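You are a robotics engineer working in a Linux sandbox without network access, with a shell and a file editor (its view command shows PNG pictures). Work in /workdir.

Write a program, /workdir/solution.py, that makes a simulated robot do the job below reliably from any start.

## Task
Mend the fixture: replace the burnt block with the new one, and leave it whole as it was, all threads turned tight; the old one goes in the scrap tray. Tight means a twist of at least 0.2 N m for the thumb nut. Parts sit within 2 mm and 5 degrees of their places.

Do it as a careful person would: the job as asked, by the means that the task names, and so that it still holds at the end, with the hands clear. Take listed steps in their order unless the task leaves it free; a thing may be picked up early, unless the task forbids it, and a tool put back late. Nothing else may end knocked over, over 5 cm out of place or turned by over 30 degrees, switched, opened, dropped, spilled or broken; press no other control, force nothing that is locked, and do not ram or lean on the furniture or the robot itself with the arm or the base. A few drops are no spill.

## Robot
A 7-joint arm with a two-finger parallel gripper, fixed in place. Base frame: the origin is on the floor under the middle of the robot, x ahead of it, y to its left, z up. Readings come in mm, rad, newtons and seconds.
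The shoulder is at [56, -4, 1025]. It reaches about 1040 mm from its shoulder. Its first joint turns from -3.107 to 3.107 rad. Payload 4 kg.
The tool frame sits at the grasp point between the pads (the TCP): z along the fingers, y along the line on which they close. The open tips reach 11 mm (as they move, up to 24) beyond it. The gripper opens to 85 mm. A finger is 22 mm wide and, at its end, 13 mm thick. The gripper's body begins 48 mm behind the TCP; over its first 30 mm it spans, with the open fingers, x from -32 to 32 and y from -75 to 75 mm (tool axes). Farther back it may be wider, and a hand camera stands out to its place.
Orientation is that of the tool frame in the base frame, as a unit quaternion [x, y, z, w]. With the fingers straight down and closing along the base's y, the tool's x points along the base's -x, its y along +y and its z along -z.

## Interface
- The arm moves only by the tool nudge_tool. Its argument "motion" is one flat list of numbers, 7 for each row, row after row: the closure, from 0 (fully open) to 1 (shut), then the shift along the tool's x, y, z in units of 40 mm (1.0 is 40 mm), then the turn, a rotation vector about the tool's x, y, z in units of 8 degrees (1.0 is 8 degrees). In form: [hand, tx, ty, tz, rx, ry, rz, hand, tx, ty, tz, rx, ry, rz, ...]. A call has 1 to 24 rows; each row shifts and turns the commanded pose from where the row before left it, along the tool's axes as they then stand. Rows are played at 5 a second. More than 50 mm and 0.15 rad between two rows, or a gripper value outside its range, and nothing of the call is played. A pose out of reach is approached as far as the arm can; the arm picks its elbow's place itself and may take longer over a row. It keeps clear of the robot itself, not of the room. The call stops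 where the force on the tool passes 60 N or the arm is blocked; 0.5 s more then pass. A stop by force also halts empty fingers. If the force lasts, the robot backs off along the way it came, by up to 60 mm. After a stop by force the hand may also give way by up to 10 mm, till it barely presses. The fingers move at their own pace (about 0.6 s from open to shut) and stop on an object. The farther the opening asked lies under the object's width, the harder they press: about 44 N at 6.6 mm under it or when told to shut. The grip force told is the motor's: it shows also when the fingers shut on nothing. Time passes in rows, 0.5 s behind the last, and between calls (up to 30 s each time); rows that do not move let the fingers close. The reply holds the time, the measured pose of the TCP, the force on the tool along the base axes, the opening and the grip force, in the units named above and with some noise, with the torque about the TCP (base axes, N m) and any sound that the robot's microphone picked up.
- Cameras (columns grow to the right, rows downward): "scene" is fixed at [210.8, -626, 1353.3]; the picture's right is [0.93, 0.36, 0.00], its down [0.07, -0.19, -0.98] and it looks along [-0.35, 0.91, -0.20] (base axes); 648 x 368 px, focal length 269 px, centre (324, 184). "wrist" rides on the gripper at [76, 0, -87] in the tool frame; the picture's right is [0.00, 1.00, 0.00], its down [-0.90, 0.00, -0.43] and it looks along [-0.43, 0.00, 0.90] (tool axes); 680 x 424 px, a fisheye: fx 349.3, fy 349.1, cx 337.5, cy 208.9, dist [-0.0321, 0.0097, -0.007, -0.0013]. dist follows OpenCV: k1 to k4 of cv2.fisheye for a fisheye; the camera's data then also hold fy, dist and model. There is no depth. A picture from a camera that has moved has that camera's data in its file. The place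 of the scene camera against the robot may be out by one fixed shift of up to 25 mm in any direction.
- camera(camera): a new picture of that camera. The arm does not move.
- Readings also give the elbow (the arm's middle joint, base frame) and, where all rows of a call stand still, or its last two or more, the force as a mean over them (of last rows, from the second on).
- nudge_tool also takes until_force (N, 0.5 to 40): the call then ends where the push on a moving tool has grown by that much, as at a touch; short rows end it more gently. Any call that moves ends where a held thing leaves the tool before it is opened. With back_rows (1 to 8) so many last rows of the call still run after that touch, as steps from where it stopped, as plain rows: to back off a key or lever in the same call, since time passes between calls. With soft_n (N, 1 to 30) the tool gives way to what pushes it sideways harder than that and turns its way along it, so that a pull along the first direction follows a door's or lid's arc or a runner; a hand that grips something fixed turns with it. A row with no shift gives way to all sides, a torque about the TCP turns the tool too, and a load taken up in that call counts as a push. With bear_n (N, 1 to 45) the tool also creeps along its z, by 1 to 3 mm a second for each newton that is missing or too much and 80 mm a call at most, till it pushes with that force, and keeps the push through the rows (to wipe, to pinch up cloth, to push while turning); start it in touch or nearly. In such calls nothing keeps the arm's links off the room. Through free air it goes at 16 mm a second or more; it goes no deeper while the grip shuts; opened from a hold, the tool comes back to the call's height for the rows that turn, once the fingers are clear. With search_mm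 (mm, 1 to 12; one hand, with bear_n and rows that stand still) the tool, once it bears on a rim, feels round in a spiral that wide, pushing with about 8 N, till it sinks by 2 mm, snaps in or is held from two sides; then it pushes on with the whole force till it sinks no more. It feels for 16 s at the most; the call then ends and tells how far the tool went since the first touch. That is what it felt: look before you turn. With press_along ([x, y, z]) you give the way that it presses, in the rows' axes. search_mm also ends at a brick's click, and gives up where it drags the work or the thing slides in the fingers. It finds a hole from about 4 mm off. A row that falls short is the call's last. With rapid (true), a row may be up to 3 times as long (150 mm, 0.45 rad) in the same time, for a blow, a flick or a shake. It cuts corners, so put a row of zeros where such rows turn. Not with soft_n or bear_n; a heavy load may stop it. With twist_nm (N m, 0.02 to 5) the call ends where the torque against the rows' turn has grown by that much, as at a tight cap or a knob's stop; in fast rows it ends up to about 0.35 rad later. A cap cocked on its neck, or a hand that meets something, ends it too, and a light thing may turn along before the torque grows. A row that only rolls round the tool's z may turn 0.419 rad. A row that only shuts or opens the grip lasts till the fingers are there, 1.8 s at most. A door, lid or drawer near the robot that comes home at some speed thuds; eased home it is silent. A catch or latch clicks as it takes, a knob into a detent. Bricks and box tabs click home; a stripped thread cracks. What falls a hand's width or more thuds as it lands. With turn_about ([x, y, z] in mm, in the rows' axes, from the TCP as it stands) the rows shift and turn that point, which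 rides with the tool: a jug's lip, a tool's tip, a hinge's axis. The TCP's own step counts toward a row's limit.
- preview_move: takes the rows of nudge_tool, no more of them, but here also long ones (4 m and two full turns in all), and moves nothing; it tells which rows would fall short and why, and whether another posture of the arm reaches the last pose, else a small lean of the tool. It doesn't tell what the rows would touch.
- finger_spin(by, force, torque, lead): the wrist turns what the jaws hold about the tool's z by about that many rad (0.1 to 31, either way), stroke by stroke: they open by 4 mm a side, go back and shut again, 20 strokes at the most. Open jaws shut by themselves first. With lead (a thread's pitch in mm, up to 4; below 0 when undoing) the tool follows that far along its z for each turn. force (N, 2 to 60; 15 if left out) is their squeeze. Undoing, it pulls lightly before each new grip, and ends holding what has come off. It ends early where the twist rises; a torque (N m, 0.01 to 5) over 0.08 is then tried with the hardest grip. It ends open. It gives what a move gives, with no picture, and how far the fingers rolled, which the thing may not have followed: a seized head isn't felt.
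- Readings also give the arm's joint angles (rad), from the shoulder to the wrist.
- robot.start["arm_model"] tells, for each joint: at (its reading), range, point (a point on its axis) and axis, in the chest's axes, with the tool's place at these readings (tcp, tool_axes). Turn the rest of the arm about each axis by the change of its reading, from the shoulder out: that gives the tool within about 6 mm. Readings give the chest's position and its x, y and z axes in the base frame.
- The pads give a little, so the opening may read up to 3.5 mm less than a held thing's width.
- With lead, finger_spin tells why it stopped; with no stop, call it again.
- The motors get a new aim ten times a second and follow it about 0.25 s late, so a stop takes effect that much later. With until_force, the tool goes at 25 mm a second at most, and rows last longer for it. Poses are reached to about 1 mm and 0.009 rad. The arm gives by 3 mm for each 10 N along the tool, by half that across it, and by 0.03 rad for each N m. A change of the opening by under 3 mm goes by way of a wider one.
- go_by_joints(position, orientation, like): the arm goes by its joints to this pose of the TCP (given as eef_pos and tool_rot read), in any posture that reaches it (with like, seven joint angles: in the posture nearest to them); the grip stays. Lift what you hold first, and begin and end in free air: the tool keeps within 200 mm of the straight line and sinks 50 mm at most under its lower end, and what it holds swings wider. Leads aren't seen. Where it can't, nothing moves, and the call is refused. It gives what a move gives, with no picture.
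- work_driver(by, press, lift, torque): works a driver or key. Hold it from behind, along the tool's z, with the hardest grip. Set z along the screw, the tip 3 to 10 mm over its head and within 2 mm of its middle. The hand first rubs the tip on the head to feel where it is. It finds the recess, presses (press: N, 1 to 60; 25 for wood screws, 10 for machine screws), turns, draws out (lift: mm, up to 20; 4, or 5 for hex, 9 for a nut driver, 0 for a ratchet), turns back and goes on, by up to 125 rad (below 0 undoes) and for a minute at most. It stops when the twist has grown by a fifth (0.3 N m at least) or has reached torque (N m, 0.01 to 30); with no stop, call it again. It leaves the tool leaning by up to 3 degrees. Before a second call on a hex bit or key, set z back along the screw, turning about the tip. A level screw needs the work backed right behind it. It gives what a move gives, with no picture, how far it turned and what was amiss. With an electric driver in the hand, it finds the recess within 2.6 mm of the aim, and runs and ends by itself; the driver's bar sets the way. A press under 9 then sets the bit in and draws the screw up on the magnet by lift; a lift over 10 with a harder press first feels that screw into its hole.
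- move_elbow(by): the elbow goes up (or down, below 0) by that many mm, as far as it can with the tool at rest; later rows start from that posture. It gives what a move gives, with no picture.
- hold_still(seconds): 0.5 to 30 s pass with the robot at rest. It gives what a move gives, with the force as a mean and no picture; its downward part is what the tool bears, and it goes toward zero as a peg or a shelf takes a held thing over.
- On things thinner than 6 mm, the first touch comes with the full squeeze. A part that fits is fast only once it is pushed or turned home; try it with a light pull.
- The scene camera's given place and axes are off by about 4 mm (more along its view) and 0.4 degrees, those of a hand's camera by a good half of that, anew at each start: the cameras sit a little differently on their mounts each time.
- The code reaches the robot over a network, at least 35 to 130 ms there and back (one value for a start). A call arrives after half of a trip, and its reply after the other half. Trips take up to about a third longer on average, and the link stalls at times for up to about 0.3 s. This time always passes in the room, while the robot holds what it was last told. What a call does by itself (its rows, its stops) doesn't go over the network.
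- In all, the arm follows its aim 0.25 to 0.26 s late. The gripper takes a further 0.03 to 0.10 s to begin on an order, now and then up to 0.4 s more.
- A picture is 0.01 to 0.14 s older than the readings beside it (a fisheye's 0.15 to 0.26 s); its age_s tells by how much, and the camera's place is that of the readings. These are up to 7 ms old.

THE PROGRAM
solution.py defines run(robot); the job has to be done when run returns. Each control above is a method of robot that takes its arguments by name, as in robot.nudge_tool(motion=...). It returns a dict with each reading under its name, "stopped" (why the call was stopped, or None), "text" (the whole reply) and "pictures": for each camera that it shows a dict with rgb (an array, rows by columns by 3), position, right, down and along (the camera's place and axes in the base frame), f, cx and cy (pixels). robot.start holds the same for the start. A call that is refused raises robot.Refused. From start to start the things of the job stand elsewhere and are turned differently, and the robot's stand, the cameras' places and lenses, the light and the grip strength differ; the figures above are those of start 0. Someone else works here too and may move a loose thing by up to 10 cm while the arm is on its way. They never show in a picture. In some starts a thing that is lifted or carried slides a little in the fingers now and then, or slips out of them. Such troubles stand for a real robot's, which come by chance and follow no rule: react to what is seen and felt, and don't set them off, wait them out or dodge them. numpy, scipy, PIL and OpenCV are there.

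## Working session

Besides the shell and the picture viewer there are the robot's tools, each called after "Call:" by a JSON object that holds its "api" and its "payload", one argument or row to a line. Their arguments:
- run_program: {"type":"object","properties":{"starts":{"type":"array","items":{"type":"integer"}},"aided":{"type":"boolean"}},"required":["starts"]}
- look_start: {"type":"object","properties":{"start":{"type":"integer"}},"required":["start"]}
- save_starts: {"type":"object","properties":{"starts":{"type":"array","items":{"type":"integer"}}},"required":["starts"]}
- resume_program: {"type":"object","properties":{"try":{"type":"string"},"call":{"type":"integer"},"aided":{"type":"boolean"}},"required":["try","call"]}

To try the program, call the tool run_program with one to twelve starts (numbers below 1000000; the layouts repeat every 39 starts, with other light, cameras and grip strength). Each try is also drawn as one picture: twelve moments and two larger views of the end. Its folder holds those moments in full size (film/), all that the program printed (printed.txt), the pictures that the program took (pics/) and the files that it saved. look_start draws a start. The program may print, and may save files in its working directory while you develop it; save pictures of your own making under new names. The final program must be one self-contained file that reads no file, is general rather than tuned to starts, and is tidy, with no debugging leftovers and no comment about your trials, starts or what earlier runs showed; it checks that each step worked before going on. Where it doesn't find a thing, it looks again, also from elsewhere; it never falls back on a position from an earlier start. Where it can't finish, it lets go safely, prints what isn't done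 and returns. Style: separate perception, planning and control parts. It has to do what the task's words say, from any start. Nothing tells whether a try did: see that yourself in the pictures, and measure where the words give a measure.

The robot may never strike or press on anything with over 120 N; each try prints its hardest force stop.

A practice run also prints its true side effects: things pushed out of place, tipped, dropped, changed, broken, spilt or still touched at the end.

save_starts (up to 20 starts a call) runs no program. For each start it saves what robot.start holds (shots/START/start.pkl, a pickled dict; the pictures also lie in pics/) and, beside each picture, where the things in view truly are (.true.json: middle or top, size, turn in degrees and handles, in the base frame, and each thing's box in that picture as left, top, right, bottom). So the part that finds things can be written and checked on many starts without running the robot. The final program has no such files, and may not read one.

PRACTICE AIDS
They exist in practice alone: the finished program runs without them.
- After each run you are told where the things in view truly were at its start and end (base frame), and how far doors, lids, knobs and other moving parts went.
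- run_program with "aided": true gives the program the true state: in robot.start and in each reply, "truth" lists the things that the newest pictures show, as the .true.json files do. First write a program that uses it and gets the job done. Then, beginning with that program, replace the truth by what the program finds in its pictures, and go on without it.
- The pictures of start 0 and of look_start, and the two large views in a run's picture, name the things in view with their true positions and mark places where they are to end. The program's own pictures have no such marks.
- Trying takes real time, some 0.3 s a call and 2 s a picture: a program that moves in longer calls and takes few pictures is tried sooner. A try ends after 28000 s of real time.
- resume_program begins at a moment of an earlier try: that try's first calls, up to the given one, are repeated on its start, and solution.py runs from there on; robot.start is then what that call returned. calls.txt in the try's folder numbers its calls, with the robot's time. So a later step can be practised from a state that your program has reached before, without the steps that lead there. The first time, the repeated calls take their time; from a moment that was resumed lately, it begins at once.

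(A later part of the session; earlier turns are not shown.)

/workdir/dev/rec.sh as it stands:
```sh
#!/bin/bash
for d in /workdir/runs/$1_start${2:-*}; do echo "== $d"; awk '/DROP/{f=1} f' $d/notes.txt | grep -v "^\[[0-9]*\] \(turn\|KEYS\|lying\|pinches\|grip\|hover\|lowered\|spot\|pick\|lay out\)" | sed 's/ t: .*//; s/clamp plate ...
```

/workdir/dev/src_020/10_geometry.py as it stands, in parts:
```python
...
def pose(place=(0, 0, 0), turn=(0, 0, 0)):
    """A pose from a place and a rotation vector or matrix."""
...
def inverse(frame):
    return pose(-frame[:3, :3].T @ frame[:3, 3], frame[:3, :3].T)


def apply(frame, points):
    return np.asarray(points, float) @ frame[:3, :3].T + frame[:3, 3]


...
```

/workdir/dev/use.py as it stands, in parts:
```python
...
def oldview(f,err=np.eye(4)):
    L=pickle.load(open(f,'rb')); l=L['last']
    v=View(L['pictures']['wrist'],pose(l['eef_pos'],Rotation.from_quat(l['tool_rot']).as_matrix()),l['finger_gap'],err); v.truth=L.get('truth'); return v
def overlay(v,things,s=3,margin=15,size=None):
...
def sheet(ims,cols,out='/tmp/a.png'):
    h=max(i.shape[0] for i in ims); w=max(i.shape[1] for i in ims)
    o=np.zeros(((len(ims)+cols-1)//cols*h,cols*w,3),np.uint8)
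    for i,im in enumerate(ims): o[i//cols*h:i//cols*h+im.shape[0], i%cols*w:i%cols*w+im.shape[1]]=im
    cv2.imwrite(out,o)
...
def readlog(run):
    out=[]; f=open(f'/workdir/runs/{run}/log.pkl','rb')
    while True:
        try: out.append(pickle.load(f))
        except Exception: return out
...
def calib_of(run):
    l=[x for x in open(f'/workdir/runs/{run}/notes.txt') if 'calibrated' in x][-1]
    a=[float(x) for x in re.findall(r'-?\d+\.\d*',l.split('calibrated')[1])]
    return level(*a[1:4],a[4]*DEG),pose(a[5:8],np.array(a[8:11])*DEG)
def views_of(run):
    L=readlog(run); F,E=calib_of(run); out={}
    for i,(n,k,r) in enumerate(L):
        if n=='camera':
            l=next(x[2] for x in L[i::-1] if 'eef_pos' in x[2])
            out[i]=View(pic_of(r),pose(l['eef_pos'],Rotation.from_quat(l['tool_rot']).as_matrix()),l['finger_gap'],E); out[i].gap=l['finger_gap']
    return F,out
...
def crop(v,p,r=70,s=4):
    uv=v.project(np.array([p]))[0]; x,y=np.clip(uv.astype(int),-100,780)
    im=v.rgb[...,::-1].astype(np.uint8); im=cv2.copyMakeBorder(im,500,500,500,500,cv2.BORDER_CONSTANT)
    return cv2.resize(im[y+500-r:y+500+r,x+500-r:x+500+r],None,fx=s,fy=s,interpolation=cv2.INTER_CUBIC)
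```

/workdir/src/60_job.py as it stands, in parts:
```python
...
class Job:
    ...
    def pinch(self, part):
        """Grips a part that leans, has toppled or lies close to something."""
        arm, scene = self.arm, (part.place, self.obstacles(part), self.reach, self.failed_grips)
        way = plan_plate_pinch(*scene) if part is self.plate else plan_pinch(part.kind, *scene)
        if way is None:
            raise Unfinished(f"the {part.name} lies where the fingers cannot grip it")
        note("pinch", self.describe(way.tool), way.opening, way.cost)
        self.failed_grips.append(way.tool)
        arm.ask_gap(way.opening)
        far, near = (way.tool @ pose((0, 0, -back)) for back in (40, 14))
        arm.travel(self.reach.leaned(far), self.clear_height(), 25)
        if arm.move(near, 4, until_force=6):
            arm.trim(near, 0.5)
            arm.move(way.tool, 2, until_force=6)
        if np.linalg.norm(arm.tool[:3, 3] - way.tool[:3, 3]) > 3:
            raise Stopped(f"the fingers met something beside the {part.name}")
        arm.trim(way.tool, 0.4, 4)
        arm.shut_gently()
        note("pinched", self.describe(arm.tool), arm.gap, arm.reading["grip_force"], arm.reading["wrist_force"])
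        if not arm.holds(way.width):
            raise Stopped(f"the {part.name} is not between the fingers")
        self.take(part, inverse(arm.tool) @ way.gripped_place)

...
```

```bash
cd /workdir && dev/rec.sh 021
```

```text
== /workdir/runs/021_start47
[168] DROP (-0.2,17.8,40.4 yaw 0.1 tilt 0.2)
[186] examined False
[186] examined False
[186] examined False
[186] examined False
[205] examined False
[220] examined False
[236] examined False
[236] examined False
[255] examined False
[255] examined False
[258] MISHAP the aim is out of reach
[276] examined False
[276] examined False
[276] examined False
[276] examined False
[293] examined False
[308] examined False
[325] examined False
[344] examined False
[344] examined False
[347] MISHAP the aim is out of reach
[363] examined False
[363] examined False
[363] examined False
[363] examined False
[380] examined False
[380] examined False
[380] examined False
[393] examined False
[411] examined False
[431] examined False
[431] examined False
[434] MISHAP the aim is out of reach
[451] examined False
[451] examined False
[451] examined False
[451] examined False
[466] examined False
[482] examined False
[499] examined False
[499] examined False
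[514] examined False
[516] MISHAP the aim is out of reach
[532] examined False
[532] examined False
[532] examined False
[532] examined False
[551] examined False
[551] examined False
[551] examined False
[565] examined False
[582] examined False
[582] examined False
[602] examined False
[602] examined False
[602] examined False
[605] MISHAP the aim is out of reach
[623] examined False
[623] examined False
[623] examined False
[623] examined False
[640] examined False
[640] examined False
[640] examined False
[640] examined False
[655] examined False
[672] examined False
[672] examined False
[691] examined False
[691] examined False
[694] MISHAP the aim is out of reach
[711] examined False
[711] examined (2.6,19.4,17.1 yaw 1.7 tilt 76.7)
[711] pinch (2.9,11.3,46.1 yaw 1.7 tilt 180.0) 34.61 0.00
[727] pinched (2.2,10.4,47.9 yaw 2.0 tilt 179.4) 12.00 25.50 [-1.8, -2.9, 2.8]
[728] STOPPED stopped in row 1: the held thing left the tool; the commanded pose is now the measured one
[732] laid (-0.2,47.4,33.1 yaw 179.8 tilt 65.1) [0.6, 0.2, -1.1]
[734] MISHAP the had to be laid out first
[749] examined (0.5,28.2,6.0 yaw 0.0 tilt 17.1)
[749] pinch (7.8,33.7,35.2 yaw 7.5 tilt 150.9 ends -23) 15.30 -6.09
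[758] pinched (7.0,33.8,35.0 yaw 7.9 tilt 151.2 ends -23) 8.30 30.30 [0.1, -0.1, 0.0]
[764] laid (0.7,51.0,25.2 yaw -0.3 tilt 4.1 ends 4) [-0.3, 0.2, 0.5]
[766] MISHAP the had to be laid out first
[768] GAVE UP the could not be put in its place
== /workdir/runs/021_start48
[140] DROP (-1.4,12.3,40.1 yaw -0.0 tilt 0.1)
[157] examined (0.5,30.1,6.9 yaw 1.4 tilt 18.6)
[157] pinch (7.6,35.1,36.2 yaw -170.5 tilt 150.2 ends 22) 15.30 -6.07
[165] pinched (7.3,35.3,35.6 yaw -170.5 tilt 150.1 ends 22) 8.50 33.30 [0.0, 0.1, -0.7]
[171] laid (-0.1,50.1,10.7 yaw -0.4 tilt 3.7 ends 4) [0.4, -0.6, 0.7]
[173] MISHAP the had to be laid out first
[188] examined (-0.6,49.6,7.6 yaw 179.7 tilt 0.7)
[188] RECOVERED 0 384.80
[192] pinch (-0.9,49.9,31.1 yaw 179.6 tilt 179.3) 43.00 -7.98
[201] pinched (-0.7,50.1,31.0 yaw 179.7 tilt 179.2 ends 1) 36.00 41.60 [-0.3, 0.2, 0.3]
[205] laid (-0.4,49.9,8.3 yaw -179.9 tilt 0.7 ends -1) [-0.6, -0.1, 0.0]
[207] MISHAP the had to be laid out first
[222] examined (-0.1,49.8,7.2 yaw -179.7 tilt 0.4)
[222] pinch (-0.1,50.0,30.7 yaw -179.7 tilt 179.6) 43.00 -7.99
[240] pinched (-0.0,49.5,31.4 yaw -179.3 tilt 179.7) 36.10 41.70 [0.1, -0.3, 0.4]
[244] laid (-0.6,50.2,7.4 yaw 179.7 tilt 0.1) [0.0, -1.1, 0.9]
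[246] MISHAP the had to be laid out first
[262] examined (-0.3,49.2,7.1 yaw -179.7 tilt 0.8)
[262] pinch (-0.3,49.5,31.9 yaw 0.3 tilt 179.2) 43.00 -7.98
[271] pinched (-0.0,49.4,32.5 yaw 0.2 tilt 179.4) 35.90 41.70 [1.3, 0.4, -0.6]
[273] STOPPED stopped in row 3: the held thing left the tool; the commanded pose is now the measured one
[274] MISHAP the part left the fingers
[288] examined (-3.4,49.7,7.2 yaw 173.1 tilt 0.4)
[288] pinch (-3.3,49.8,29.8 yaw 173.1 tilt 179.6) 43.00 -7.99
[304] pinched (-3.0,49.8,30.7 yaw 173.2 tilt 179.8) 36.10 41.00 [-0.6, 1.1, 0.5]
[309] laid (0.5,50.8,7.1 yaw 179.7 tilt 0.6) [0.0, -0.4, 0.2]
[311] MISHAP the had to be laid out first
[327] examined (0.3,50.5,7.5 yaw 179.9 tilt 0.4)
[335] DROP (0.0,1.1,42.0 yaw -179.8 tilt 0.2)
[352] examined (-5.8,13.9,13.9 yaw -0.0 tilt 47.8)
[352] pinch (-5.8,29.9,44.7 yaw -0.0 tilt 180.0) 66.35 0.00
[377] pinched (-6.1,29.7,44.7 yaw -0.0 tilt 179.9) 8.20 5.50 [-2.4, -1.4, -0.2]
[382] laid (1.1,47.5,24.0 yaw 0.1 tilt 64.7) [0.0, 0.4, -0.8]
[384] MISHAP the had to be laid out first
[399] examined (0.9,39.4,7.5 yaw -0.8 tilt 0.4)
[399] pinch (-6.6,53.5,33.5 yaw -0.6 tilt 155.4 ends 25) 15.30 -6.22
[409] pinched (-6.4,53.8,33.7 yaw -0.8 tilt 155.2 ends 25) 8.30 32.80 [-0.3, 0.0, 0.8]
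[415] laid (-0.6,50.2,9.0 yaw 0.0 tilt 4.3 ends -4) [0.5, 0.5, 1.5]
[417] MISHAP the had to be laid out first
[432] examined (-0.3,50.2,7.5 yaw -180.0 tilt 0.2)
[432] RECOVERED 1 881.30
[445] DROP (0.4,27.6,42.8 yaw 179.8 tilt 0.5)
[462] examined (-6.9,35.9,7.3 yaw -173.4 tilt 0.5)
[462] pinch (-16.2,49.0,33.3 yaw 6.8 tilt 155.4 ends 25) 15.30 -6.22
[472] pinched (-16.4,49.0,33.3 yaw 6.8 tilt 155.4 ends 25) 8.50 33.70 [0.0, -0.1, -0.1]
[478] laid (-0.4,49.7,8.6 yaw 0.1 tilt 4.3 ends -4) [-0.1, 1.5, 0.6]
[480] MISHAP the had to be laid out first
[496] examined (-0.5,49.4,7.5 yaw -179.8 tilt 0.5)
[496] RECOVERED 2 999.00
[499] pinch (-0.5,49.7,30.7 yaw -179.9 tilt 179.5) 43.00 -7.98
[506] pinched (-0.8,49.9,31.3 yaw 180.0 tilt 179.5) 35.80 41.20 [-0.4, 1.1, -0.7]
[510] laid (-0.3,50.1,7.5 yaw -179.9 tilt 0.3) [-0.4, -0.1, 1.3]
[512] MISHAP the had to be laid out first
[526] examined (-0.5,49.6,7.1 yaw -179.7 tilt 0.5)
[526] pinch (-0.6,49.8,32.6 yaw -179.7 tilt 179.4) 43.00 -7.98
[535] pinched (-0.5,49.6,32.4 yaw -179.9 tilt 179.1) 36.00 41.70 [-0.8, 0.0, 0.5]
[539] laid (0.6,50.0,7.1 yaw -179.7 tilt 0.4) [-1.0, 0.6, 0.1]
[541] MISHAP the had to be laid out first
[557] examined (0.8,49.2,7.4 yaw -179.5 tilt 0.5)
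[557] pinch (1.0,49.4,32.3 yaw 0.5 tilt 179.4) 43.00 -7.98
[565] pinched (0.7,49.6,32.7 yaw 0.3 tilt 179.4) 36.20 42.00 [0.4, 0.1, -0.1]
[569] laid (0.5,49.9,7.7 yaw -179.5 tilt 0.6 ends -1) [-0.8, -0.8, 0.6]
[571] MISHAP the had to be laid out first
[585] examined (0.5,49.6,7.2 yaw -179.4 tilt 0.4)
[585] pinch (0.4,49.8,32.0 yaw -179.4 tilt 179.5) 43.00 -7.99
[597] pinched (0.1,50.2,32.0 yaw -179.3 tilt 179.7) 36.30 41.50 [-0.7, 0.6, 0.5]
[601] laid (0.3,50.0,7.3 yaw -180.0 tilt 0.4) [-0.4, 0.2, -0.5]
[603] MISHAP the had to be laid out first
[620] examined (0.4,50.0,7.5 yaw -179.7 tilt 0.5)
[620] pinch (0.5,50.2,31.1 yaw -179.7 tilt 179.4) 43.00 -7.98
[631] pinched (0.6,50.1,31.1 yaw 179.9 tilt 179.4) 36.10 41.40 [0.3, 0.4, 0.5]
[635] laid (-0.8,49.6,7.6 yaw -179.6 tilt 0.3) [-0.5, 0.3, 0.6]
[637] MISHAP the had to be laid out first
[654] examined (-0.6,48.8,7.4 yaw -179.9 tilt 0.6)
[654] pinch (-0.6,49.1,31.4 yaw -179.9 tilt 179.4) 43.00 -7.98
[668] pinched (0.3,48.1,32.2 yaw 180.0 tilt 179.7) 35.90 41.60 [-0.4, 0.2, 0.2]
[672] laid (-0.4,50.2,7.3 yaw -179.9 tilt 0.5) [0.0, -0.3, -0.2]
[674] MISHAP the had to be laid out first
[690] examined (-0.2,48.8,7.1 yaw -179.9 tilt 0.6)
[690] pinch (-0.2,49.1,31.9 yaw 0.1 tilt 179.4) 43.00 -7.98
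[704] pinched (-0.2,49.8,31.7 yaw 0.3 tilt 179.3) 36.10 41.40 [0.0, -0.2, -0.1]
[708] laid (0.4,50.5,11.3 yaw 179.6 tilt 0.3) [0.0, -0.2, 0.9]
[710] MISHAP the had to be laid out first
[724] examined (0.1,50.7,7.5 yaw 180.0 tilt 0.5)
[748] examined (0.3,6.8,16.8 yaw -0.0 tilt 65.9)
[748] pinch (0.3,18.1,44.8 yaw -0.0 tilt 180.0) 47.39 0.00
[762] pinched (0.1,20.1,51.1 yaw 0.2 tilt 179.7) 8.00 32.80 [0.0, 0.7, 8.9]
[767] laid (0.4,46.8,22.1 yaw -0.4 tilt 64.9) [-0.5, 0.4, 0.4]
[769] MISHAP the had to be laid out first
[785] examined (0.7,29.7,6.6 yaw -0.1 tilt 19.2)
[785] pinch (-7.0,34.2,35.8 yaw 171.4 tilt 149.2 ends -23) 15.30 -6.07
[789] MISHAP the fingers met something beside the clamp plate
[805] examined (0.6,29.8,6.5 yaw -0.1 tilt 19.6)
[805] pinch (8.4,34.1,35.7 yaw 8.8 tilt 148.6 ends -23) 15.30 -6.03
[811] pinched (8.5,34.0,35.9 yaw 9.2 tilt 148.5 ends -23) 8.20 32.70 [1.0, 0.5, -0.2]
[817] laid (1.7,50.0,8.8 yaw 0.2 tilt 4.6 ends 5) [0.2, -0.8, -0.4]
[819] MISHAP the had to be laid out first
[835] examined (1.4,49.8,7.3 yaw -179.3 tilt 0.4)
[835] RECOVERED 3 1735.40
[839] pinch (1.6,50.2,31.0 yaw -179.4 tilt 179.5) 43.00 -7.98
[848] pinched (1.8,50.5,30.7 yaw -179.4 tilt 179.7) 36.00 41.20 [0.3, -0.5, 0.0]
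[852] laid (0.2,50.7,7.4 yaw -179.8 tilt 0.6) [0.2, -0.9, 0.6]
[854] MISHAP the had to be laid out first
[869] examined (-0.0,50.8,7.5 yaw -179.7 tilt 0.4)
[880] DROP (-0.3,8.4,41.2 yaw -179.9 tilt 0.3)
[897] examined (0.5,29.8,6.8 yaw 0.2 tilt 19.6)
[897] pinch (7.7,34.1,36.1 yaw 8.7 tilt 149.5 ends -22) 15.30 -6.05
[906] pinched (7.2,34.0,35.8 yaw 8.8 tilt 149.3 ends -23) 8.60 33.00 [-0.1, 0.4, 0.7]
[912] laid (0.3,50.0,9.5 yaw -0.1 tilt 3.6 ends 4) [0.0, -0.5, 0.1]
[914] MISHAP the had to be laid out first
[930] examined (-0.1,49.9,7.1 yaw -179.9 tilt 0.4)
[930] RECOVERED 4 1932.20
== /workdir/runs/021_start55
[160] DROP (-0.7,29.1,41.1 yaw 0.4 tilt 0.2)
[177] examined (-1.1,29.9,6.9 yaw 1.2 tilt 17.8)
[177] pinch (6.0,35.2,36.1 yaw -171.0 tilt 150.6 ends 23) 15.30 -6.09
[187] pinched (6.3,35.0,36.0 yaw -171.1 tilt 150.5 ends 23) 8.30 35.00 [0.9, 0.3, -0.3]
[193] laid (-0.3,51.9,10.3 yaw 0.2 tilt 4.0 ends 4) [-0.6, -1.1, 0.7]
[195] MISHAP the had to be laid out first
[211] examined (-0.4,52.5,7.3 yaw -179.8 tilt 0.1)
[211] RECOVERED 0 403.30
[223] DROP (-0.8,0.9,42.5 yaw -179.9 tilt 0.6)
[241] examined (5.1,19.3,18.5 yaw -178.7 tilt 89.8)
[241] pinch (5.1,23.3,48.0 yaw -178.7 tilt 180.0) 18.22 0.00
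[254] pinched (5.1,23.6,48.2 yaw -178.4 tilt 179.6) 7.90 7.80 [0.5, -0.2, 0.1]
[259] laid (-1.7,46.2,23.6 yaw 180.0 tilt 64.4) [0.4, 0.2, 0.1]
[261] MISHAP the had to be laid out first
[277] examined (-1.5,35.7,7.6 yaw 1.1 tilt 1.0)
[277] pinch (-9.5,49.9,33.5 yaw 1.6 tilt 155.4 ends 25) 15.30 -6.21
[283] MISHAP the fingers met something beside the clamp plate
[300] examined (-1.3,35.8,7.4 yaw 1.2 tilt 0.7)
[300] pinch (5.7,50.1,33.5 yaw 0.9 tilt 156.1 ends -24) 15.30 -6.22
[307] pinched (5.8,50.2,33.1 yaw 1.0 tilt 156.2 ends -24) 8.40 31.30 [-0.1, 0.3, 2.2]
[313] laid (1.1,50.5,15.0 yaw -0.3 tilt 8.4 ends 8) [0.8, 0.0, -0.2]
[315] MISHAP the had to be laid out first
[332] examined (0.9,51.6,7.4 yaw 0.1 tilt 0.4)
[332] RECOVERED 1 631.10
[343] DROP (-0.4,6.1,39.9 yaw -0.1 tilt 0.0)
[361] examined (3.3,24.7,18.1 yaw 0.2 tilt 89.4)
[361] pinch (3.3,20.5,47.6 yaw 0.2 tilt 180.0) 18.71 0.00
[369] pinched (3.3,20.8,47.9 yaw 0.3 tilt 179.8) 7.90 44.40 [-0.6, -0.1, 2.6]
[371] STOPPED stopped in row 3: the held thing left the tool; the commanded pose is now the measured one
[372] MISHAP the part left the fingers
[385] examined (0.9,9.4,15.0 yaw -180.0 tilt 54.5)
[385] pinch (0.9,23.8,47.1 yaw -180.0 tilt 180.0) 59.80 0.00
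[403] pinched (1.1,23.4,46.4 yaw -179.6 tilt 179.9) 7.90 11.10 [-0.4, 0.2, -0.4]
[408] laid (-0.2,47.0,23.8 yaw 179.7 tilt 64.8) [0.5, 0.1, 0.5]
[410] MISHAP the had to be laid out first
[426] examined (-0.4,37.3,7.4 yaw 179.7 tilt 0.8)
[426] pinch (6.9,51.5,33.4 yaw -0.7 tilt 156.1 ends -24) 15.30 -6.23
[437] pinched (7.4,51.7,33.8 yaw -0.6 tilt 155.9 ends -24) 8.20 35.20 [0.2, 0.1, 0.9]
[443] laid (1.1,50.3,9.1 yaw 0.0 tilt 3.6 ends 4) [0.1, -0.5, -1.0]
[445] MISHAP the had to be laid out first
[462] examined (0.7,51.3,7.5 yaw 0.2 tilt 0.3)
[462] RECOVERED 2 847.90
[471] DROP (-0.4,-2.2,41.4 yaw 0.2 tilt 0.3)
[488] examined (0.1,-0.5,6.3 yaw -0.1 tilt 0.2)
[510] RECOVERED 3 917.90
[522] DROP (0.6,26.5,42.5 yaw 0.3 tilt 0.4)
[539] examined (1.2,10.7,17.6 yaw -175.2 tilt 64.8)
[539] pinch (0.2,22.4,45.4 yaw -175.2 tilt 180.0) 48.70 0.00
[554] pinched (-0.2,22.3,43.4 yaw -175.3 tilt 179.7) 8.30 32.50 [-0.5, 0.0, 1.7]
[559] laid (-0.2,47.1,24.6 yaw -179.8 tilt 64.3) [-0.7, -0.7, 0.2]
[561] MISHAP the had to be laid out first
[579] examined (-0.8,43.1,7.6 yaw 179.2 tilt 0.1)
[579] pinch (6.6,56.9,33.8 yaw 179.2 tilt 155.9 ends 24) 15.30 -6.21
[590] pinched (6.8,56.7,33.8 yaw 179.0 tilt 155.9 ends 24) 8.50 29.80 [-0.1, 0.4, -0.2]
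[596] laid (1.0,52.0,10.4 yaw -0.0 tilt 4.0 ends 4) [0.2, -0.8, 0.9]
[598] MISHAP the had to be laid out first
[614] examined (1.2,52.7,7.4 yaw -179.8 tilt 0.2)
[614] RECOVERED 4 1080.10
== /workdir/runs/021_start57
[154] DROP (0.7,18.4,41.1 yaw 0.4 tilt 0.1)
[172] examined (-1.4,9.5,15.1 yaw 180.0 tilt 56.0)
[172] pinch (-1.5,23.6,44.5 yaw 180.0 tilt 180.0) 58.24 0.00
[191] pinched (-2.0,23.7,44.4 yaw 179.9 tilt 179.5) 8.20 36.10 [-0.3, -0.4, -0.9]
[196] laid (-0.9,47.8,23.5 yaw 180.0 tilt 64.5 ends -1) [-0.6, -1.9, 1.1]
[198] MISHAP the had to be laid out first
[214] examined (-1.4,38.4,7.3 yaw 0.2 tilt 0.4)
[214] pinch (-8.8,52.4,33.5 yaw 0.3 tilt 155.8 ends 24) 15.30 -6.21
[220] MISHAP the fingers met something beside the clamp plate
[239] examined (-0.9,37.8,7.2 yaw 0.2 tilt 0.1)
[239] pinch (6.5,51.7,33.3 yaw 0.1 tilt 155.7 ends -24) 15.30 -6.22
[246] MISHAP the fingers met something beside the clamp plate
[263] examined (-1.8,38.1,7.0 yaw 0.1 tilt 0.3)
[263] pinch (-1.8,52.0,31.3 yaw 0.1 tilt 180.0) 15.34 -5.82
[271] MISHAP the fingers met something beside the clamp plate
[285] examined (-1.8,38.1,7.3 yaw 0.1 tilt 0.1)
[285] pinch (-24.1,38.1,32.4 yaw 0.1 tilt 179.7) 43.00 -5.75
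[302] pinched (-24.7,38.5,32.4 yaw 0.2 tilt 179.2 ends -1) 36.10 26.80 [-0.9, 0.3, 0.6]
[307] laid (-0.6,50.7,14.7 yaw 0.1 tilt 0.8 ends 1) [-0.5, -0.1, 0.4]
[309] MISHAP the had to be laid out first
[324] examined (-0.9,51.7,7.1 yaw 179.8 tilt 0.3)
[324] RECOVERED 0 619.40
[337] DROP (1.0,2.0,40.1 yaw 179.8 tilt 0.1)
[353] examined (-1.3,21.9,18.1 yaw 1.1 tilt 89.7)
[353] pinch (-1.3,26.0,47.6 yaw 1.1 tilt 180.0) 18.39 0.00
[360] pinched (-1.2,26.0,48.5 yaw 1.1 tilt 179.7) 7.70 35.00 [-1.0, -1.1, -0.6]
[365] laid (1.0,46.0,23.6 yaw 0.2 tilt 64.8) [-0.4, 0.3, 0.6]
[367] MISHAP the had to be laid out first
[381] examined (0.7,35.7,6.9 yaw -1.6 tilt 0.8)
[381] pinch (8.3,49.7,33.0 yaw 178.0 tilt 155.9 ends 24) 15.30 -6.21
[387] MISHAP the fingers met something beside the clamp plate
[403] examined (0.7,35.8,7.3 yaw -1.6 tilt 0.1)
[403] pinch (-6.6,49.8,33.3 yaw -1.6 tilt 155.6 ends 24) 15.30 -6.23
[408] MISHAP the fingers met something beside the clamp plate
[425] examined (0.7,35.9,7.2 yaw -1.6 tilt 0.1)
[425] pinch (1.1,49.8,31.4 yaw -1.6 tilt 179.9) 15.30 -5.88
[432] MISHAP the fingers met something beside the clamp plate
[448] examined (0.7,36.0,7.3 yaw -1.6 tilt 0.1)
[448] pinch (-23.3,36.6,32.4 yaw -1.6 tilt 179.5) 43.00 -5.57
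[455] pinched (-23.2,36.7,32.2 yaw -1.8 tilt 179.9) 35.90 26.40 [0.6, 0.8, -0.3]
[460] laid (0.4,48.6,14.2 yaw 0.0 tilt 0.3) [0.4, 0.4, -0.8]
[462] MISHAP the had to be laid out first
[478] examined (-0.2,49.7,7.2 yaw 179.4 tilt 0.1)
[478] RECOVERED 1 934.60
[482] pinch (-0.3,49.4,31.4 yaw 179.3 tilt 179.6) 43.00 -7.99
[492] pinched (-0.6,49.4,31.1 yaw 179.6 tilt 179.7) 36.10 29.80 [0.9, 0.7, 0.8]
[496] laid (-0.9,49.6,7.2 yaw 179.7 tilt 0.3) [0.0, -0.8, 0.0]
[498] MISHAP the had to be laid out first
[514] examined (-0.8,50.3,7.3 yaw -180.0 tilt 0.1)
[528] DROP (-2.1,9.8,42.6 yaw -180.0 tilt 0.5)
[544] examined (0.8,47.1,7.2 yaw -5.3 tilt 0.6)
[544] RECOVERED 2 1050.70
[548] pinch (-13.9,48.2,32.7 yaw -5.4 tilt 147.9 ends 32) 43.07 -7.00
[555] pinched (-13.6,47.9,33.1 yaw -5.5 tilt 148.1 ends 32) 36.10 26.80 [-0.4, 0.1, -0.5]
[561] laid (-0.4,50.9,5.8 yaw 0.1 tilt 7.1 ends -7) [-0.1, 0.3, 2.1]
[563] MISHAP the had to be laid out first
[579] examined (0.5,51.6,7.4 yaw -180.0 tilt 0.2)
[587] DROP (1.0,-1.7,41.0 yaw -179.8 tilt 0.1)
[605] examined (0.5,0.2,6.0 yaw 0.3 tilt 0.0)
[625] RECOVERED 3 1200.20
[639] DROP (-0.2,12.4,40.4 yaw 0.0 tilt 0.4)
[655] examined (-0.7,9.8,15.4 yaw -180.0 tilt 55.3)
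[655] pinch (-0.7,24.1,44.7 yaw -180.0 tilt 180.0) 59.02 0.00
[671] pinched (-0.2,23.8,45.0 yaw -179.8 tilt 179.8) 8.00 36.10 [1.0, 0.3, 0.2]
[674] MISHAP the part left the fingers
[687] examined (10.3,26.6,18.2 yaw 179.5 tilt 89.9)
[687] pinch (10.2,22.5,47.7 yaw 179.5 tilt 180.0) 18.17 0.00
[701] pinched (10.5,23.1,47.5 yaw 179.5 tilt 179.6) 8.10 33.70 [-0.2, 0.0, -0.9]
[706] laid (0.8,46.4,23.7 yaw -0.1 tilt 65.3) [-0.5, -0.2, 1.5]
[708] MISHAP the had to be laid out first
[725] examined (1.4,40.4,7.1 yaw -0.8 tilt 0.3)
[725] pinch (-5.8,54.5,33.3 yaw -0.7 tilt 155.8 ends 24) 15.30 -6.21
[729] MISHAP the fingers met something beside the clamp plate
[745] examined (2.0,40.5,7.2 yaw -0.8 tilt 0.0)
[745] pinch (10.0,54.2,33.3 yaw -0.9 tilt 155.0 ends -25) 15.30 -6.20
[752] pinched (9.3,54.3,32.7 yaw -0.9 tilt 155.1 ends -25) 8.40 35.50 [0.2, 0.0, 0.5]
[758] laid (1.6,51.1,11.8 yaw 0.0 tilt 4.9 ends 5) [0.2, -0.3, 0.2]
[760] MISHAP the had to be laid out first
[778] examined (1.5,51.2,7.3 yaw 179.4 tilt 0.0)
[778] RECOVERED 4 1458.70
== /workdir/runs/021_start66
[145] DROP (-0.3,22.7,39.0 yaw 0.1 tilt 0.2)
[161] examined (-4.0,34.4,7.3 yaw 0.6 tilt 0.1)
[161] pinch (-11.9,48.2,33.4 yaw 0.7 tilt 155.4 ends 25) 15.30 -6.21
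[172] pinched (-12.1,47.9,33.2 yaw 0.6 tilt 155.1 ends 25) 8.30 29.40 [0.4, -0.2, -0.6]
[178] laid (0.6,50.5,10.8 yaw 0.1 tilt 4.7 ends -5) [0.4, -1.2, -0.5]
[180] MISHAP the had to be laid out first
[197] examined (0.4,51.4,7.2 yaw -179.8 tilt 0.4)
[197] RECOVERED 0 404.60
[209] DROP (-0.1,3.0,41.5 yaw -179.9 tilt 0.3)
[225] examined (-2.2,24.8,18.3 yaw -0.2 tilt 89.7)
[225] pinch (-2.2,20.7,47.8 yaw -0.2 tilt 180.0) 18.43 0.00
[237] pinched (-2.4,20.6,47.8 yaw -0.4 tilt 179.8) 8.10 5.60 [-0.5, -1.0, 4.5]
[242] laid (-0.4,47.4,23.5 yaw -179.6 tilt 64.9) [0.0, -0.1, -0.4]
[244] MISHAP the had to be laid out first
[259] examined (0.6,38.4,7.2 yaw -1.3 tilt 0.5)
[259] pinch (8.2,52.3,33.3 yaw -1.5 tilt 156.1 ends -24) 15.30 -6.23
[267] pinched (8.0,52.6,33.0 yaw -1.6 tilt 156.1 ends -24) 8.50 29.40 [-0.3, 0.4, -0.3]
[273] laid (0.9,49.6,10.4 yaw -0.4 tilt 3.9 ends 4) [0.9, 1.9, 0.2]
[275] MISHAP the had to be laid out first
[292] examined (0.9,51.0,7.4 yaw 179.9 tilt 0.3)
[292] RECOVERED 1 575.00
[304] DROP (-0.0,7.6,41.9 yaw 179.7 tilt 0.5)
[323] examined False
[323] examined (-1.3,47.6,7.3 yaw -176.6 tilt 0.1)
[323] RECOVERED 2 618.10
[327] pinch (11.8,48.1,33.6 yaw 3.3 tilt 156.0 ends -24) 43.00 -7.05
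[334] pinched (12.4,48.2,33.4 yaw 2.9 tilt 156.0 ends -24) 36.40 36.60 [0.2, 0.6, -0.3]
[340] laid (1.0,51.1,6.6 yaw -179.9 tilt 3.8 ends -4) [0.1, 0.1, 1.2]
[342] MISHAP the had to be laid out first
[358] examined (0.7,52.0,7.1 yaw -179.8 tilt 0.2)
[368] DROP (-0.8,0.6,41.3 yaw 179.8 tilt 0.4)
[385] examined (2.7,22.3,18.3 yaw -179.2 tilt 88.1)
[385] pinch (2.7,26.9,47.8 yaw -179.2 tilt 180.0) 20.35 0.00
[393] pinched (2.5,26.8,47.0 yaw -179.3 tilt 179.8) 8.10 25.90 [-0.8, -0.6, 1.0]
[398] laid (-0.2,46.6,23.6 yaw -179.9 tilt 65.2) [-0.1, -0.8, 1.1]
[400] MISHAP the had to be laid out first
[416] examined (0.2,29.8,6.3 yaw -0.6 tilt 18.8)
[416] pinch (8.0,34.4,35.5 yaw 7.9 tilt 149.1 ends -24) 15.30 -6.04
[421] MISHAP the fingers met something beside the clamp plate
[437] examined (-1.0,29.8,6.6 yaw -0.3 tilt 19.5)
[437] pinch (-8.7,34.2,35.8 yaw 171.0 tilt 149.0 ends -23) 15.30 -6.06
[444] pinched (-8.3,34.1,35.9 yaw 171.4 tilt 149.1 ends -23) 8.30 28.90 [-0.6, -0.1, 0.4]
[450] laid (-0.7,50.5,11.1 yaw -0.0 tilt 4.5 ends -4) [-0.3, 0.3, 0.5]
[452] MISHAP the had to be laid out first
[468] examined (-0.8,51.4,7.2 yaw -179.6 tilt 0.2)
[468] RECOVERED 3 929.50
[480] DROP (-0.7,31.4,40.5 yaw -179.7 tilt 0.1)
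[497] examined (-2.1,29.2,6.4 yaw -0.0 tilt 15.6)
[497] pinch (5.2,35.5,35.4 yaw 6.8 tilt 151.7 ends -23) 15.30 -6.11
[506] MISHAP the fingers met something beside the clamp plate
[522] examined (-2.6,29.5,6.4 yaw -0.0 tilt 17.6)
[522] pinch (-10.4,34.8,35.4 yaw 172.2 tilt 150.1 ends -23) 15.30 -6.08
[529] pinched (-10.4,34.5,35.2 yaw 172.1 tilt 149.8 ends -24) 8.50 28.80 [0.5, 0.7, -0.4]
[535] laid (0.2,50.0,11.2 yaw -0.1 tilt 4.3 ends -4) [-0.2, -0.8, 0.4]
[537] MISHAP the had to be laid out first
[554] examined (0.5,49.4,7.0 yaw -179.8 tilt 0.2)
[554] RECOVERED 4 1105.10
== /workdir/runs/021_start71
[165] DROP (-0.7,21.5,40.3 yaw -0.1 tilt 0.1)
[181] examined (-0.6,21.1,14.0 yaw -179.3 tilt 22.9)
[181] pinch (0.4,30.5,37.5 yaw 178.9 tilt 158.0 ends 5) 43.18 -7.26
[194] pinched (-1.2,29.6,38.1 yaw 179.0 tilt 157.6 ends 5) 35.90 25.10 [-0.3, 0.5, 4.8]
[200] laid (-1.4,51.1,12.4 yaw 180.0 tilt 5.4 ends -5) [0.6, 0.6, 0.4]
[202] MISHAP the had to be laid out first
[218] examined (-1.9,50.8,6.9 yaw -179.7 tilt 0.1)
[218] RECOVERED 0 410.60
[229] DROP (0.2,1.9,42.8 yaw -179.9 tilt 0.2)
[247] examined (-1.4,33.4,7.3 yaw 4.0 tilt 0.4)
[247] pinch (5.2,47.9,33.3 yaw 3.8 tilt 155.2 ends -25) 15.30 -6.20
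[253] MISHAP the fingers met something beside the clamp plate
[270] examined (-2.2,33.1,7.3 yaw 4.0 tilt 0.3)
[270] pinch (-3.1,47.0,30.7 yaw 4.0 tilt 179.6) 15.32 -5.82
[281] pinched (-2.7,46.5,30.8 yaw 3.9 tilt 179.3 ends -1) 8.20 33.00 [-1.4, 0.1, 0.4]
[286] laid (0.3,52.1,7.6 yaw -0.3 tilt 0.6) [-1.0, 0.0, 0.0]
[288] MISHAP the had to be laid out first
[303] examined (0.8,51.9,7.2 yaw 179.2 tilt 0.0)
[303] RECOVERED 1 579.40
[316] DROP (-0.9,14.5,42.1 yaw 179.9 tilt 0.1)
[335] examined (-1.5,34.7,7.1 yaw -1.0 tilt 0.1)
[335] pinch (6.3,48.4,33.2 yaw -0.9 tilt 155.6 ends -24) 15.30 -6.23
[344] MISHAP the fingers met something beside the clamp plate
[361] examined (-2.1,35.0,7.0 yaw 179.4 tilt 0.4)
[361] pinch (-23.9,35.4,32.5 yaw 179.4 tilt 179.4) 43.00 -5.82
[377] pinched (-23.7,35.3,32.8 yaw 179.6 tilt 179.3) 36.20 25.30 [0.0, 0.1, 0.8]
[382] laid (1.1,51.0,13.1 yaw -179.9 tilt 0.7) [-0.1, -0.2, 1.4]
[384] MISHAP the had to be laid out first
[401] examined (0.9,51.3,7.1 yaw 179.9 tilt 0.1)
[401] RECOVERED 2 756.60
[415] DROP (-1.4,-1.5,41.7 yaw 180.0 tilt 0.2)
[432] examined False
[432] examined False
[432] examined False
[432] examined (-5.1,-17.5,17.6 yaw 1.1 tilt 89.3)
[432] pinch (-5.0,-21.7,47.1 yaw 1.1 tilt 180.0) 18.85 0.00
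[442] pinched (-3.5,-21.1,46.3 yaw 1.0 tilt 179.9) 8.10 32.40 [0.7, 0.0, 4.5]
[447] laid (0.5,46.2,23.3 yaw -179.7 tilt 65.0) [-0.4, -0.3, 0.6]
[449] MISHAP the had to be laid out first
[466] examined (-6.7,29.9,6.6 yaw 0.0 tilt 19.8)
[466] pinch (-14.4,34.1,35.9 yaw 171.1 tilt 148.5 ends -23) 15.30 -6.03
[472] MISHAP the fingers met something beside the clamp plate
[489] examined (-6.1,29.8,6.2 yaw 0.0 tilt 19.5)
[489] pinch (1.6,34.2,35.5 yaw -171.2 tilt 148.8 ends 23) 15.30 -6.04
[503] pinched (2.1,33.7,35.2 yaw -170.9 tilt 149.0 ends 23) 8.40 32.30 [0.0, 0.1, 0.1]
[509] laid (-0.7,52.3,10.3 yaw -0.2 tilt 3.8 ends 4) [1.1, -0.8, 0.6]
[511] MISHAP the had to be laid out first
[528] examined (-0.3,52.3,7.2 yaw -180.0 tilt 0.2)
[528] RECOVERED 3 1013.10
[542] DROP (2.7,30.4,40.8 yaw 180.0 tilt 0.1)
[561] examined (2.0,30.1,6.5 yaw -1.2 tilt 18.8)
[561] pinch (9.9,34.7,35.7 yaw -172.8 tilt 149.2 ends 23) 15.30 -6.06
[571] pinched (9.8,34.6,35.6 yaw -173.0 tilt 149.7 ends 23) 8.30 33.10 [0.0, 0.2, 0.1]
[577] laid (1.2,51.2,10.2 yaw -0.0 tilt 3.7 ends 4) [-0.3, 0.1, 0.6]
[579] MISHAP the had to be laid out first
[595] examined (0.9,51.7,7.2 yaw 179.9 tilt 0.2)
[595] RECOVERED 4 1127.50
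```

```bash
cd /workdir && grep -n "lying" runs/021_start47/notes.txt | head -5 | cut -c1-250; cat > /tmp/t.py <<'E'
exec(open('/workdir/dev/use.py').read())
for run in ['021_start57','021_start55','021_start71','021_start66','021_start48']:
    L=readlog(run); F,E=calib_of(run)
    N=open(f'/workdir/runs/{run}/notes.txt').read().split('\n')
    for j,l in enumerate(N):
        if 'fingers met' in l:
            i=int(l[1:l.index(']')]); pl=[x for x in N[:j] if 'pinch (' in x][-1]; g=[float(x) for x in re.findall(r'-?\d+\.\d',pl.split('pinch (')[1])[:3]]
            r=L[i][2]; T=inverse(F)@pose(r['eef_pos'],Rotation.from_quat(r['tool_rot']).as_matrix())
            print(run,i,'miss in tool',(T[:3,:3].T@(T[:3,3]-g)),'F',T[:3,:3].T@F[:3,:3].T@r['wrist_force'],'M',T[:3,:3].T@F[:3,:3].T@r['moment'],r['finger_gap'],len(L[i][1]['motion'])//7,(r['stopped'] or '')[:20])
F,V=views_of('021_start47')
ks=[k for k in V if 168<k<187]+[k for k in V if 712<k<750][:2]+[k for k in V if 695<k<712][:3]
print(ks)
sheet([crop(V[k],apply(F,(0,25,8)),150,1.5) for k in ks],3)
E
python3 /tmp/t.py
```

```text
34:[186] lying [0.22 0.22 0.22 0.21 0.2  0.2 ] [(0.4, 118), (0.17, 89), (0.16, 92), (0.14, 88), (0.24, 100), (0.48, 104)] [0.32 0.88 0.82 0.34]
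36:[186] lying [0.25 0.2  0.19 0.14 0.14 0.14] [(0.42, 118), (0.14, 83), (0.22, 65), (0.16, 83), (0.24, 62), (0.22, 90)] [0.37 0.43 0.87 0.39]
38:[186] lying [0.22 0.19 0.19 0.16 0.15 0.14] [(0.18, 99), (0.14, 86), (0.6, 101), (0.16, 95), (0.32, 104), (0.27, 104)] [0.31 0.96 0.65 0.34]
40:[186] lying [ 0.1   0.05  0.01 -0.01 -0.02 -0.02] [(0.2, 81), (0.1, 102), (0.12, 97), (0.15, 71), (0.09, 72), (0.12, 95)] [0.44 0.81 0.47 0.52]
42:[205] lying [3.11 3.1  3.1  3.1  3.1  3.1 ] [(0.01, 4), (0.01, 175), (0.01, 176), (0.01, 2), (0.01, 4), (0.01, 6)] [1. 1. 1. 1.]
021_start57 220 miss in tool [-0.49  0.39 -8.39] F [-0.11  0.36 -0.27] M [-0.02  0.02 -0.01] 15.2 8 stopped in row 6: th
021_start57 246 miss in tool [-0.67  0.09 -8.42] F [ 0.28 -0.92 -0.24] M [ 0.01 -0.    0.05] 15.5 8 stopped in row 7: th
021_start57 271 miss in tool [ 0.66  0.38 -7.36] F [ 0.01  1.13 -0.7 ] M [0.01 0.04 0.03] 15.4 7 stopped in row 6: th
021_start57 387 miss in tool [-0.41 -0.41 -9.02] F [ 0.69 -0.87 -0.55] M [ 0.03 -0.04 -0.01] 15.5 8 stopped in row 6: th
021_start57 408 miss in tool [-0.52  0.2  -8.87] F [ 0.12 -0.58  0.71] M [-0.01 -0.04  0.03] 15.3 7 stopped in row 6: th
021_start57 432 miss in tool [ 0.44 -0.29 -7.46] F [ 0.69 -0.59 -0.2 ] M [ 0.01  0.02 -0.01] 15.7 7 stopped in row 7: th
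021_start57 729 miss in tool [-0.5  -0.46 -8.75] F [ 0.04  0.09 -1.3 ] M [ 0.    0.01 -0.02] 14.8 8 stopped in row 6: th
021_start55 283 miss in tool [ 0.14 -0.53 -8.97] F [ 0.3  -0.55 -1.3 ] M [ 0.01 -0.01 -0.01] 15.4 8 stopped in row 7: th
021_start71 253 miss in tool [ 0.45 -0.17 -9.  ] F [-1.07  0.11 -0.94] M [-0.03 -0.    0.01] 15.5 7 stopped in row 6: th
021_start71 344 miss in tool [-0.1  -0.51 -9.37] F [-0.46 -0.14 -0.67] M [-0.01  0.04  0.03] 15.1 7 stopped in row 6: th
021_start71 472 miss in tool [ 0.34  1.31 -9.43] F [-0.53  0.54 -0.48] M [ 0.03 -0.05 -0.01] 15.1 7 stopped in row 6: th
021_start66 421 miss in tool [-0.91 -0.61 -9.02] F [-0.89 -0.15 -0.58] M [-0.    0.02  0.03] 14.9 7 stopped in row 6: th
021_start66 506 miss in tool [ 0.03 -0.4  -9.09] F [ 0.21  0.59 -0.39] M [0. 0. 0.] 15.8 8 stopped in row 6: th
021_start48 789 miss in tool [ 0.19 -0.4  -8.37] F [-0.04 -0.16  0.77] M [-0.   -0.01 -0.03] 15.8 7 stopped in row 6: th
[175, 179, 182, 186, 739, 742, 701, 704, 707]
```

View /tmp/a.png

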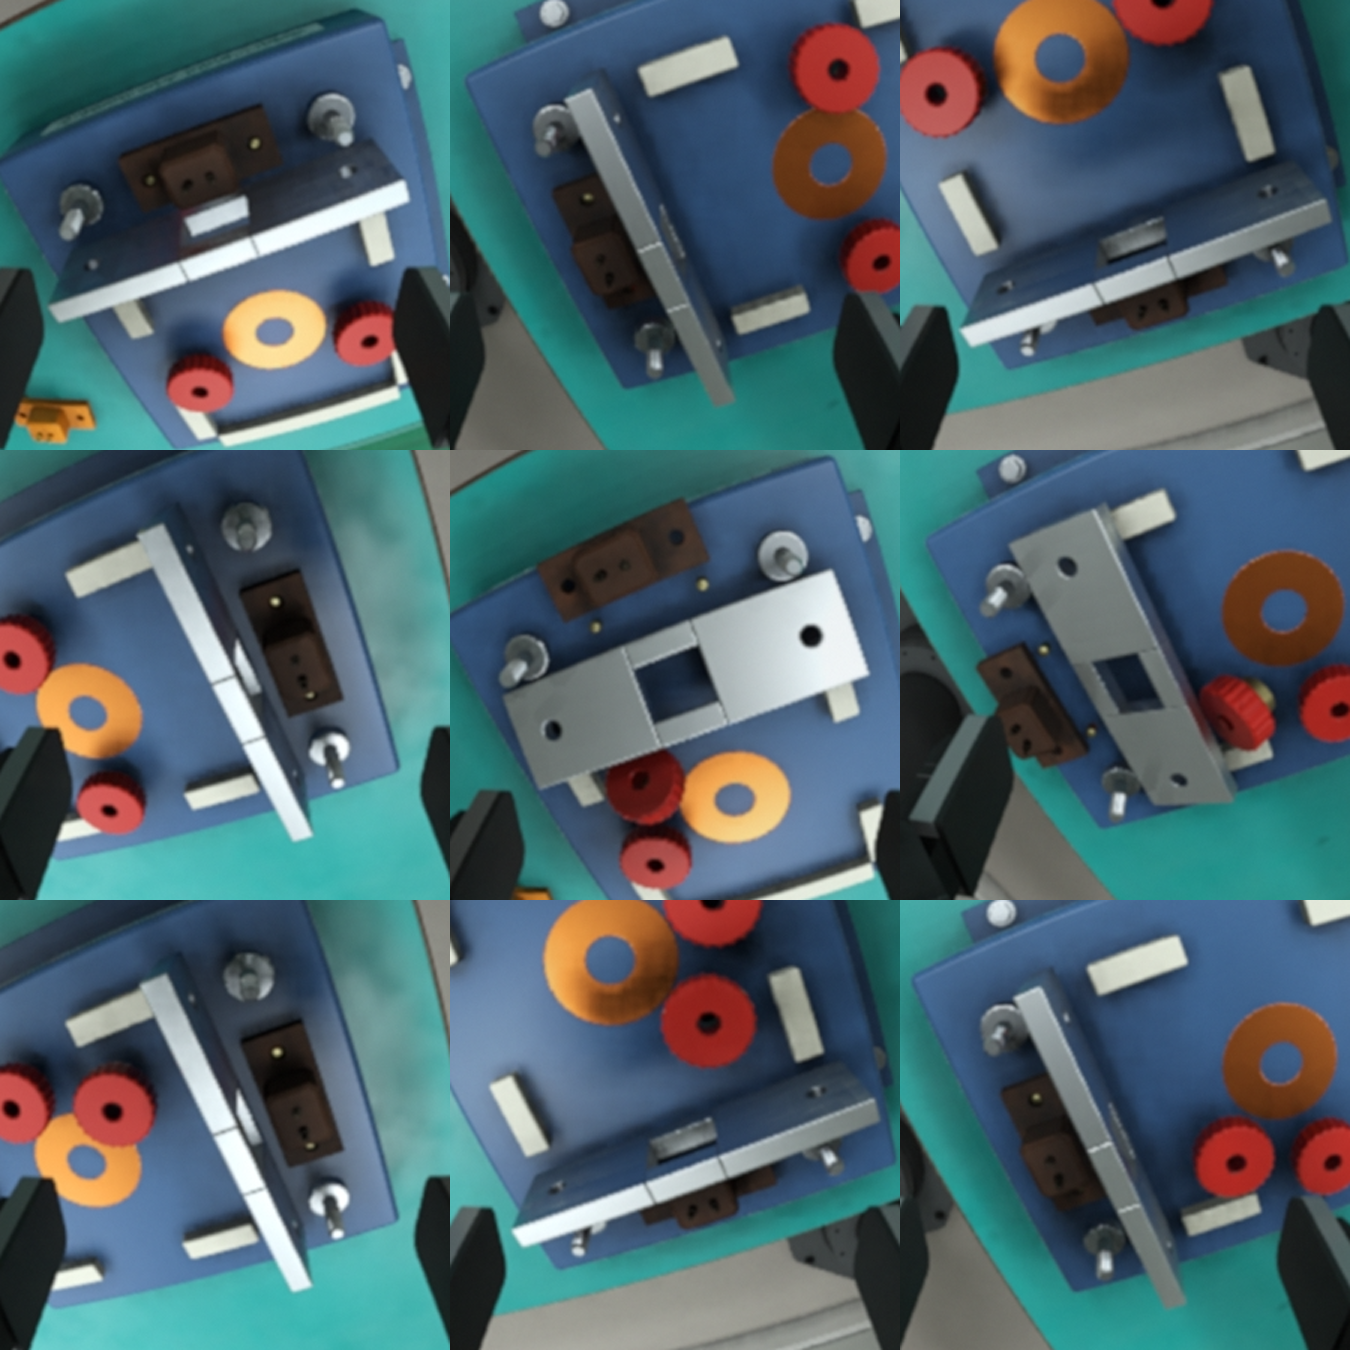

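```bash
cd /workdir && cat > dev/track.py <<'E'
exec(open('/workdir/dev/use.py').read())
run=sys.argv[1]; L=readlog(run); F,E=calib_of(run); last={}
for i,(n,k,r) in enumerate(L):
    T=r.get('truth')
    if not T: continue
    if isinstance(T,dict): T=[t for v in T.values() for t in v] if 'things' not in T else T['things']
    cur={}
    for t in T:
        if 'middle' in t: cur.setdefault(t['name'],[]).append(apply(inverse(F),t['middle']))
    for nm,ps in cur.items():
        if len(sys.argv)>2 and sys.argv[2] not in nm: continue
        for p in ps:
            if all(np.linalg.norm(p-q)>4 for q in last.get(nm,[])): print(i,nm,p.round(0))
        last[nm]=ps+[q for q in last.get(nm,[]) if all(np.linalg.norm(p-q)>4 for p in ps)][:(1 if nm=='thumb nut' and len(ps)==1 else 0)]
E
python3 - <<'E'
exec(open('/workdir/dev/use.py').read())
L=readlog('021_start47'); print(str(L[175][2]['truth'])[:600])
E
python3 dev/track.py 021_start47 | tail -20
```

```text
[{'name': 'new block', 'centre': [478.0, 590.0, 763.0], 'size': [52.0, 22.0, 26.0], 'yaw': -61.0, 'tilt': 0, 'foot_top_z': [750.0, 776.0]}, {'name': 'clamp plate', 'centre': [293.0, 616.0, 803.0], 'size': [120.0, 36.0, 8.0], 'yaw': -43.0, 'tilt': 90, 'foot_top_z': [785.0, 821.0]}, {'name': 'thumb nut', 'centre': [316.0, 693.0, 793.0], 'size': [27.0, 27.0, 17.0], 'yaw': -135.0, 'tilt': 0, 'foot_top_z': [785.0, 802.0]}, {'name': 'thumb nut', 'centre': [368.0, 642.0, 793.0], 'size': [27.0, 27.0, 17.0], 'yaw': -146.0, 'tilt': 0, 'foot_top_z': [785.0, 802.0]}, {'name': 'burnt block', 'centre': [278
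```

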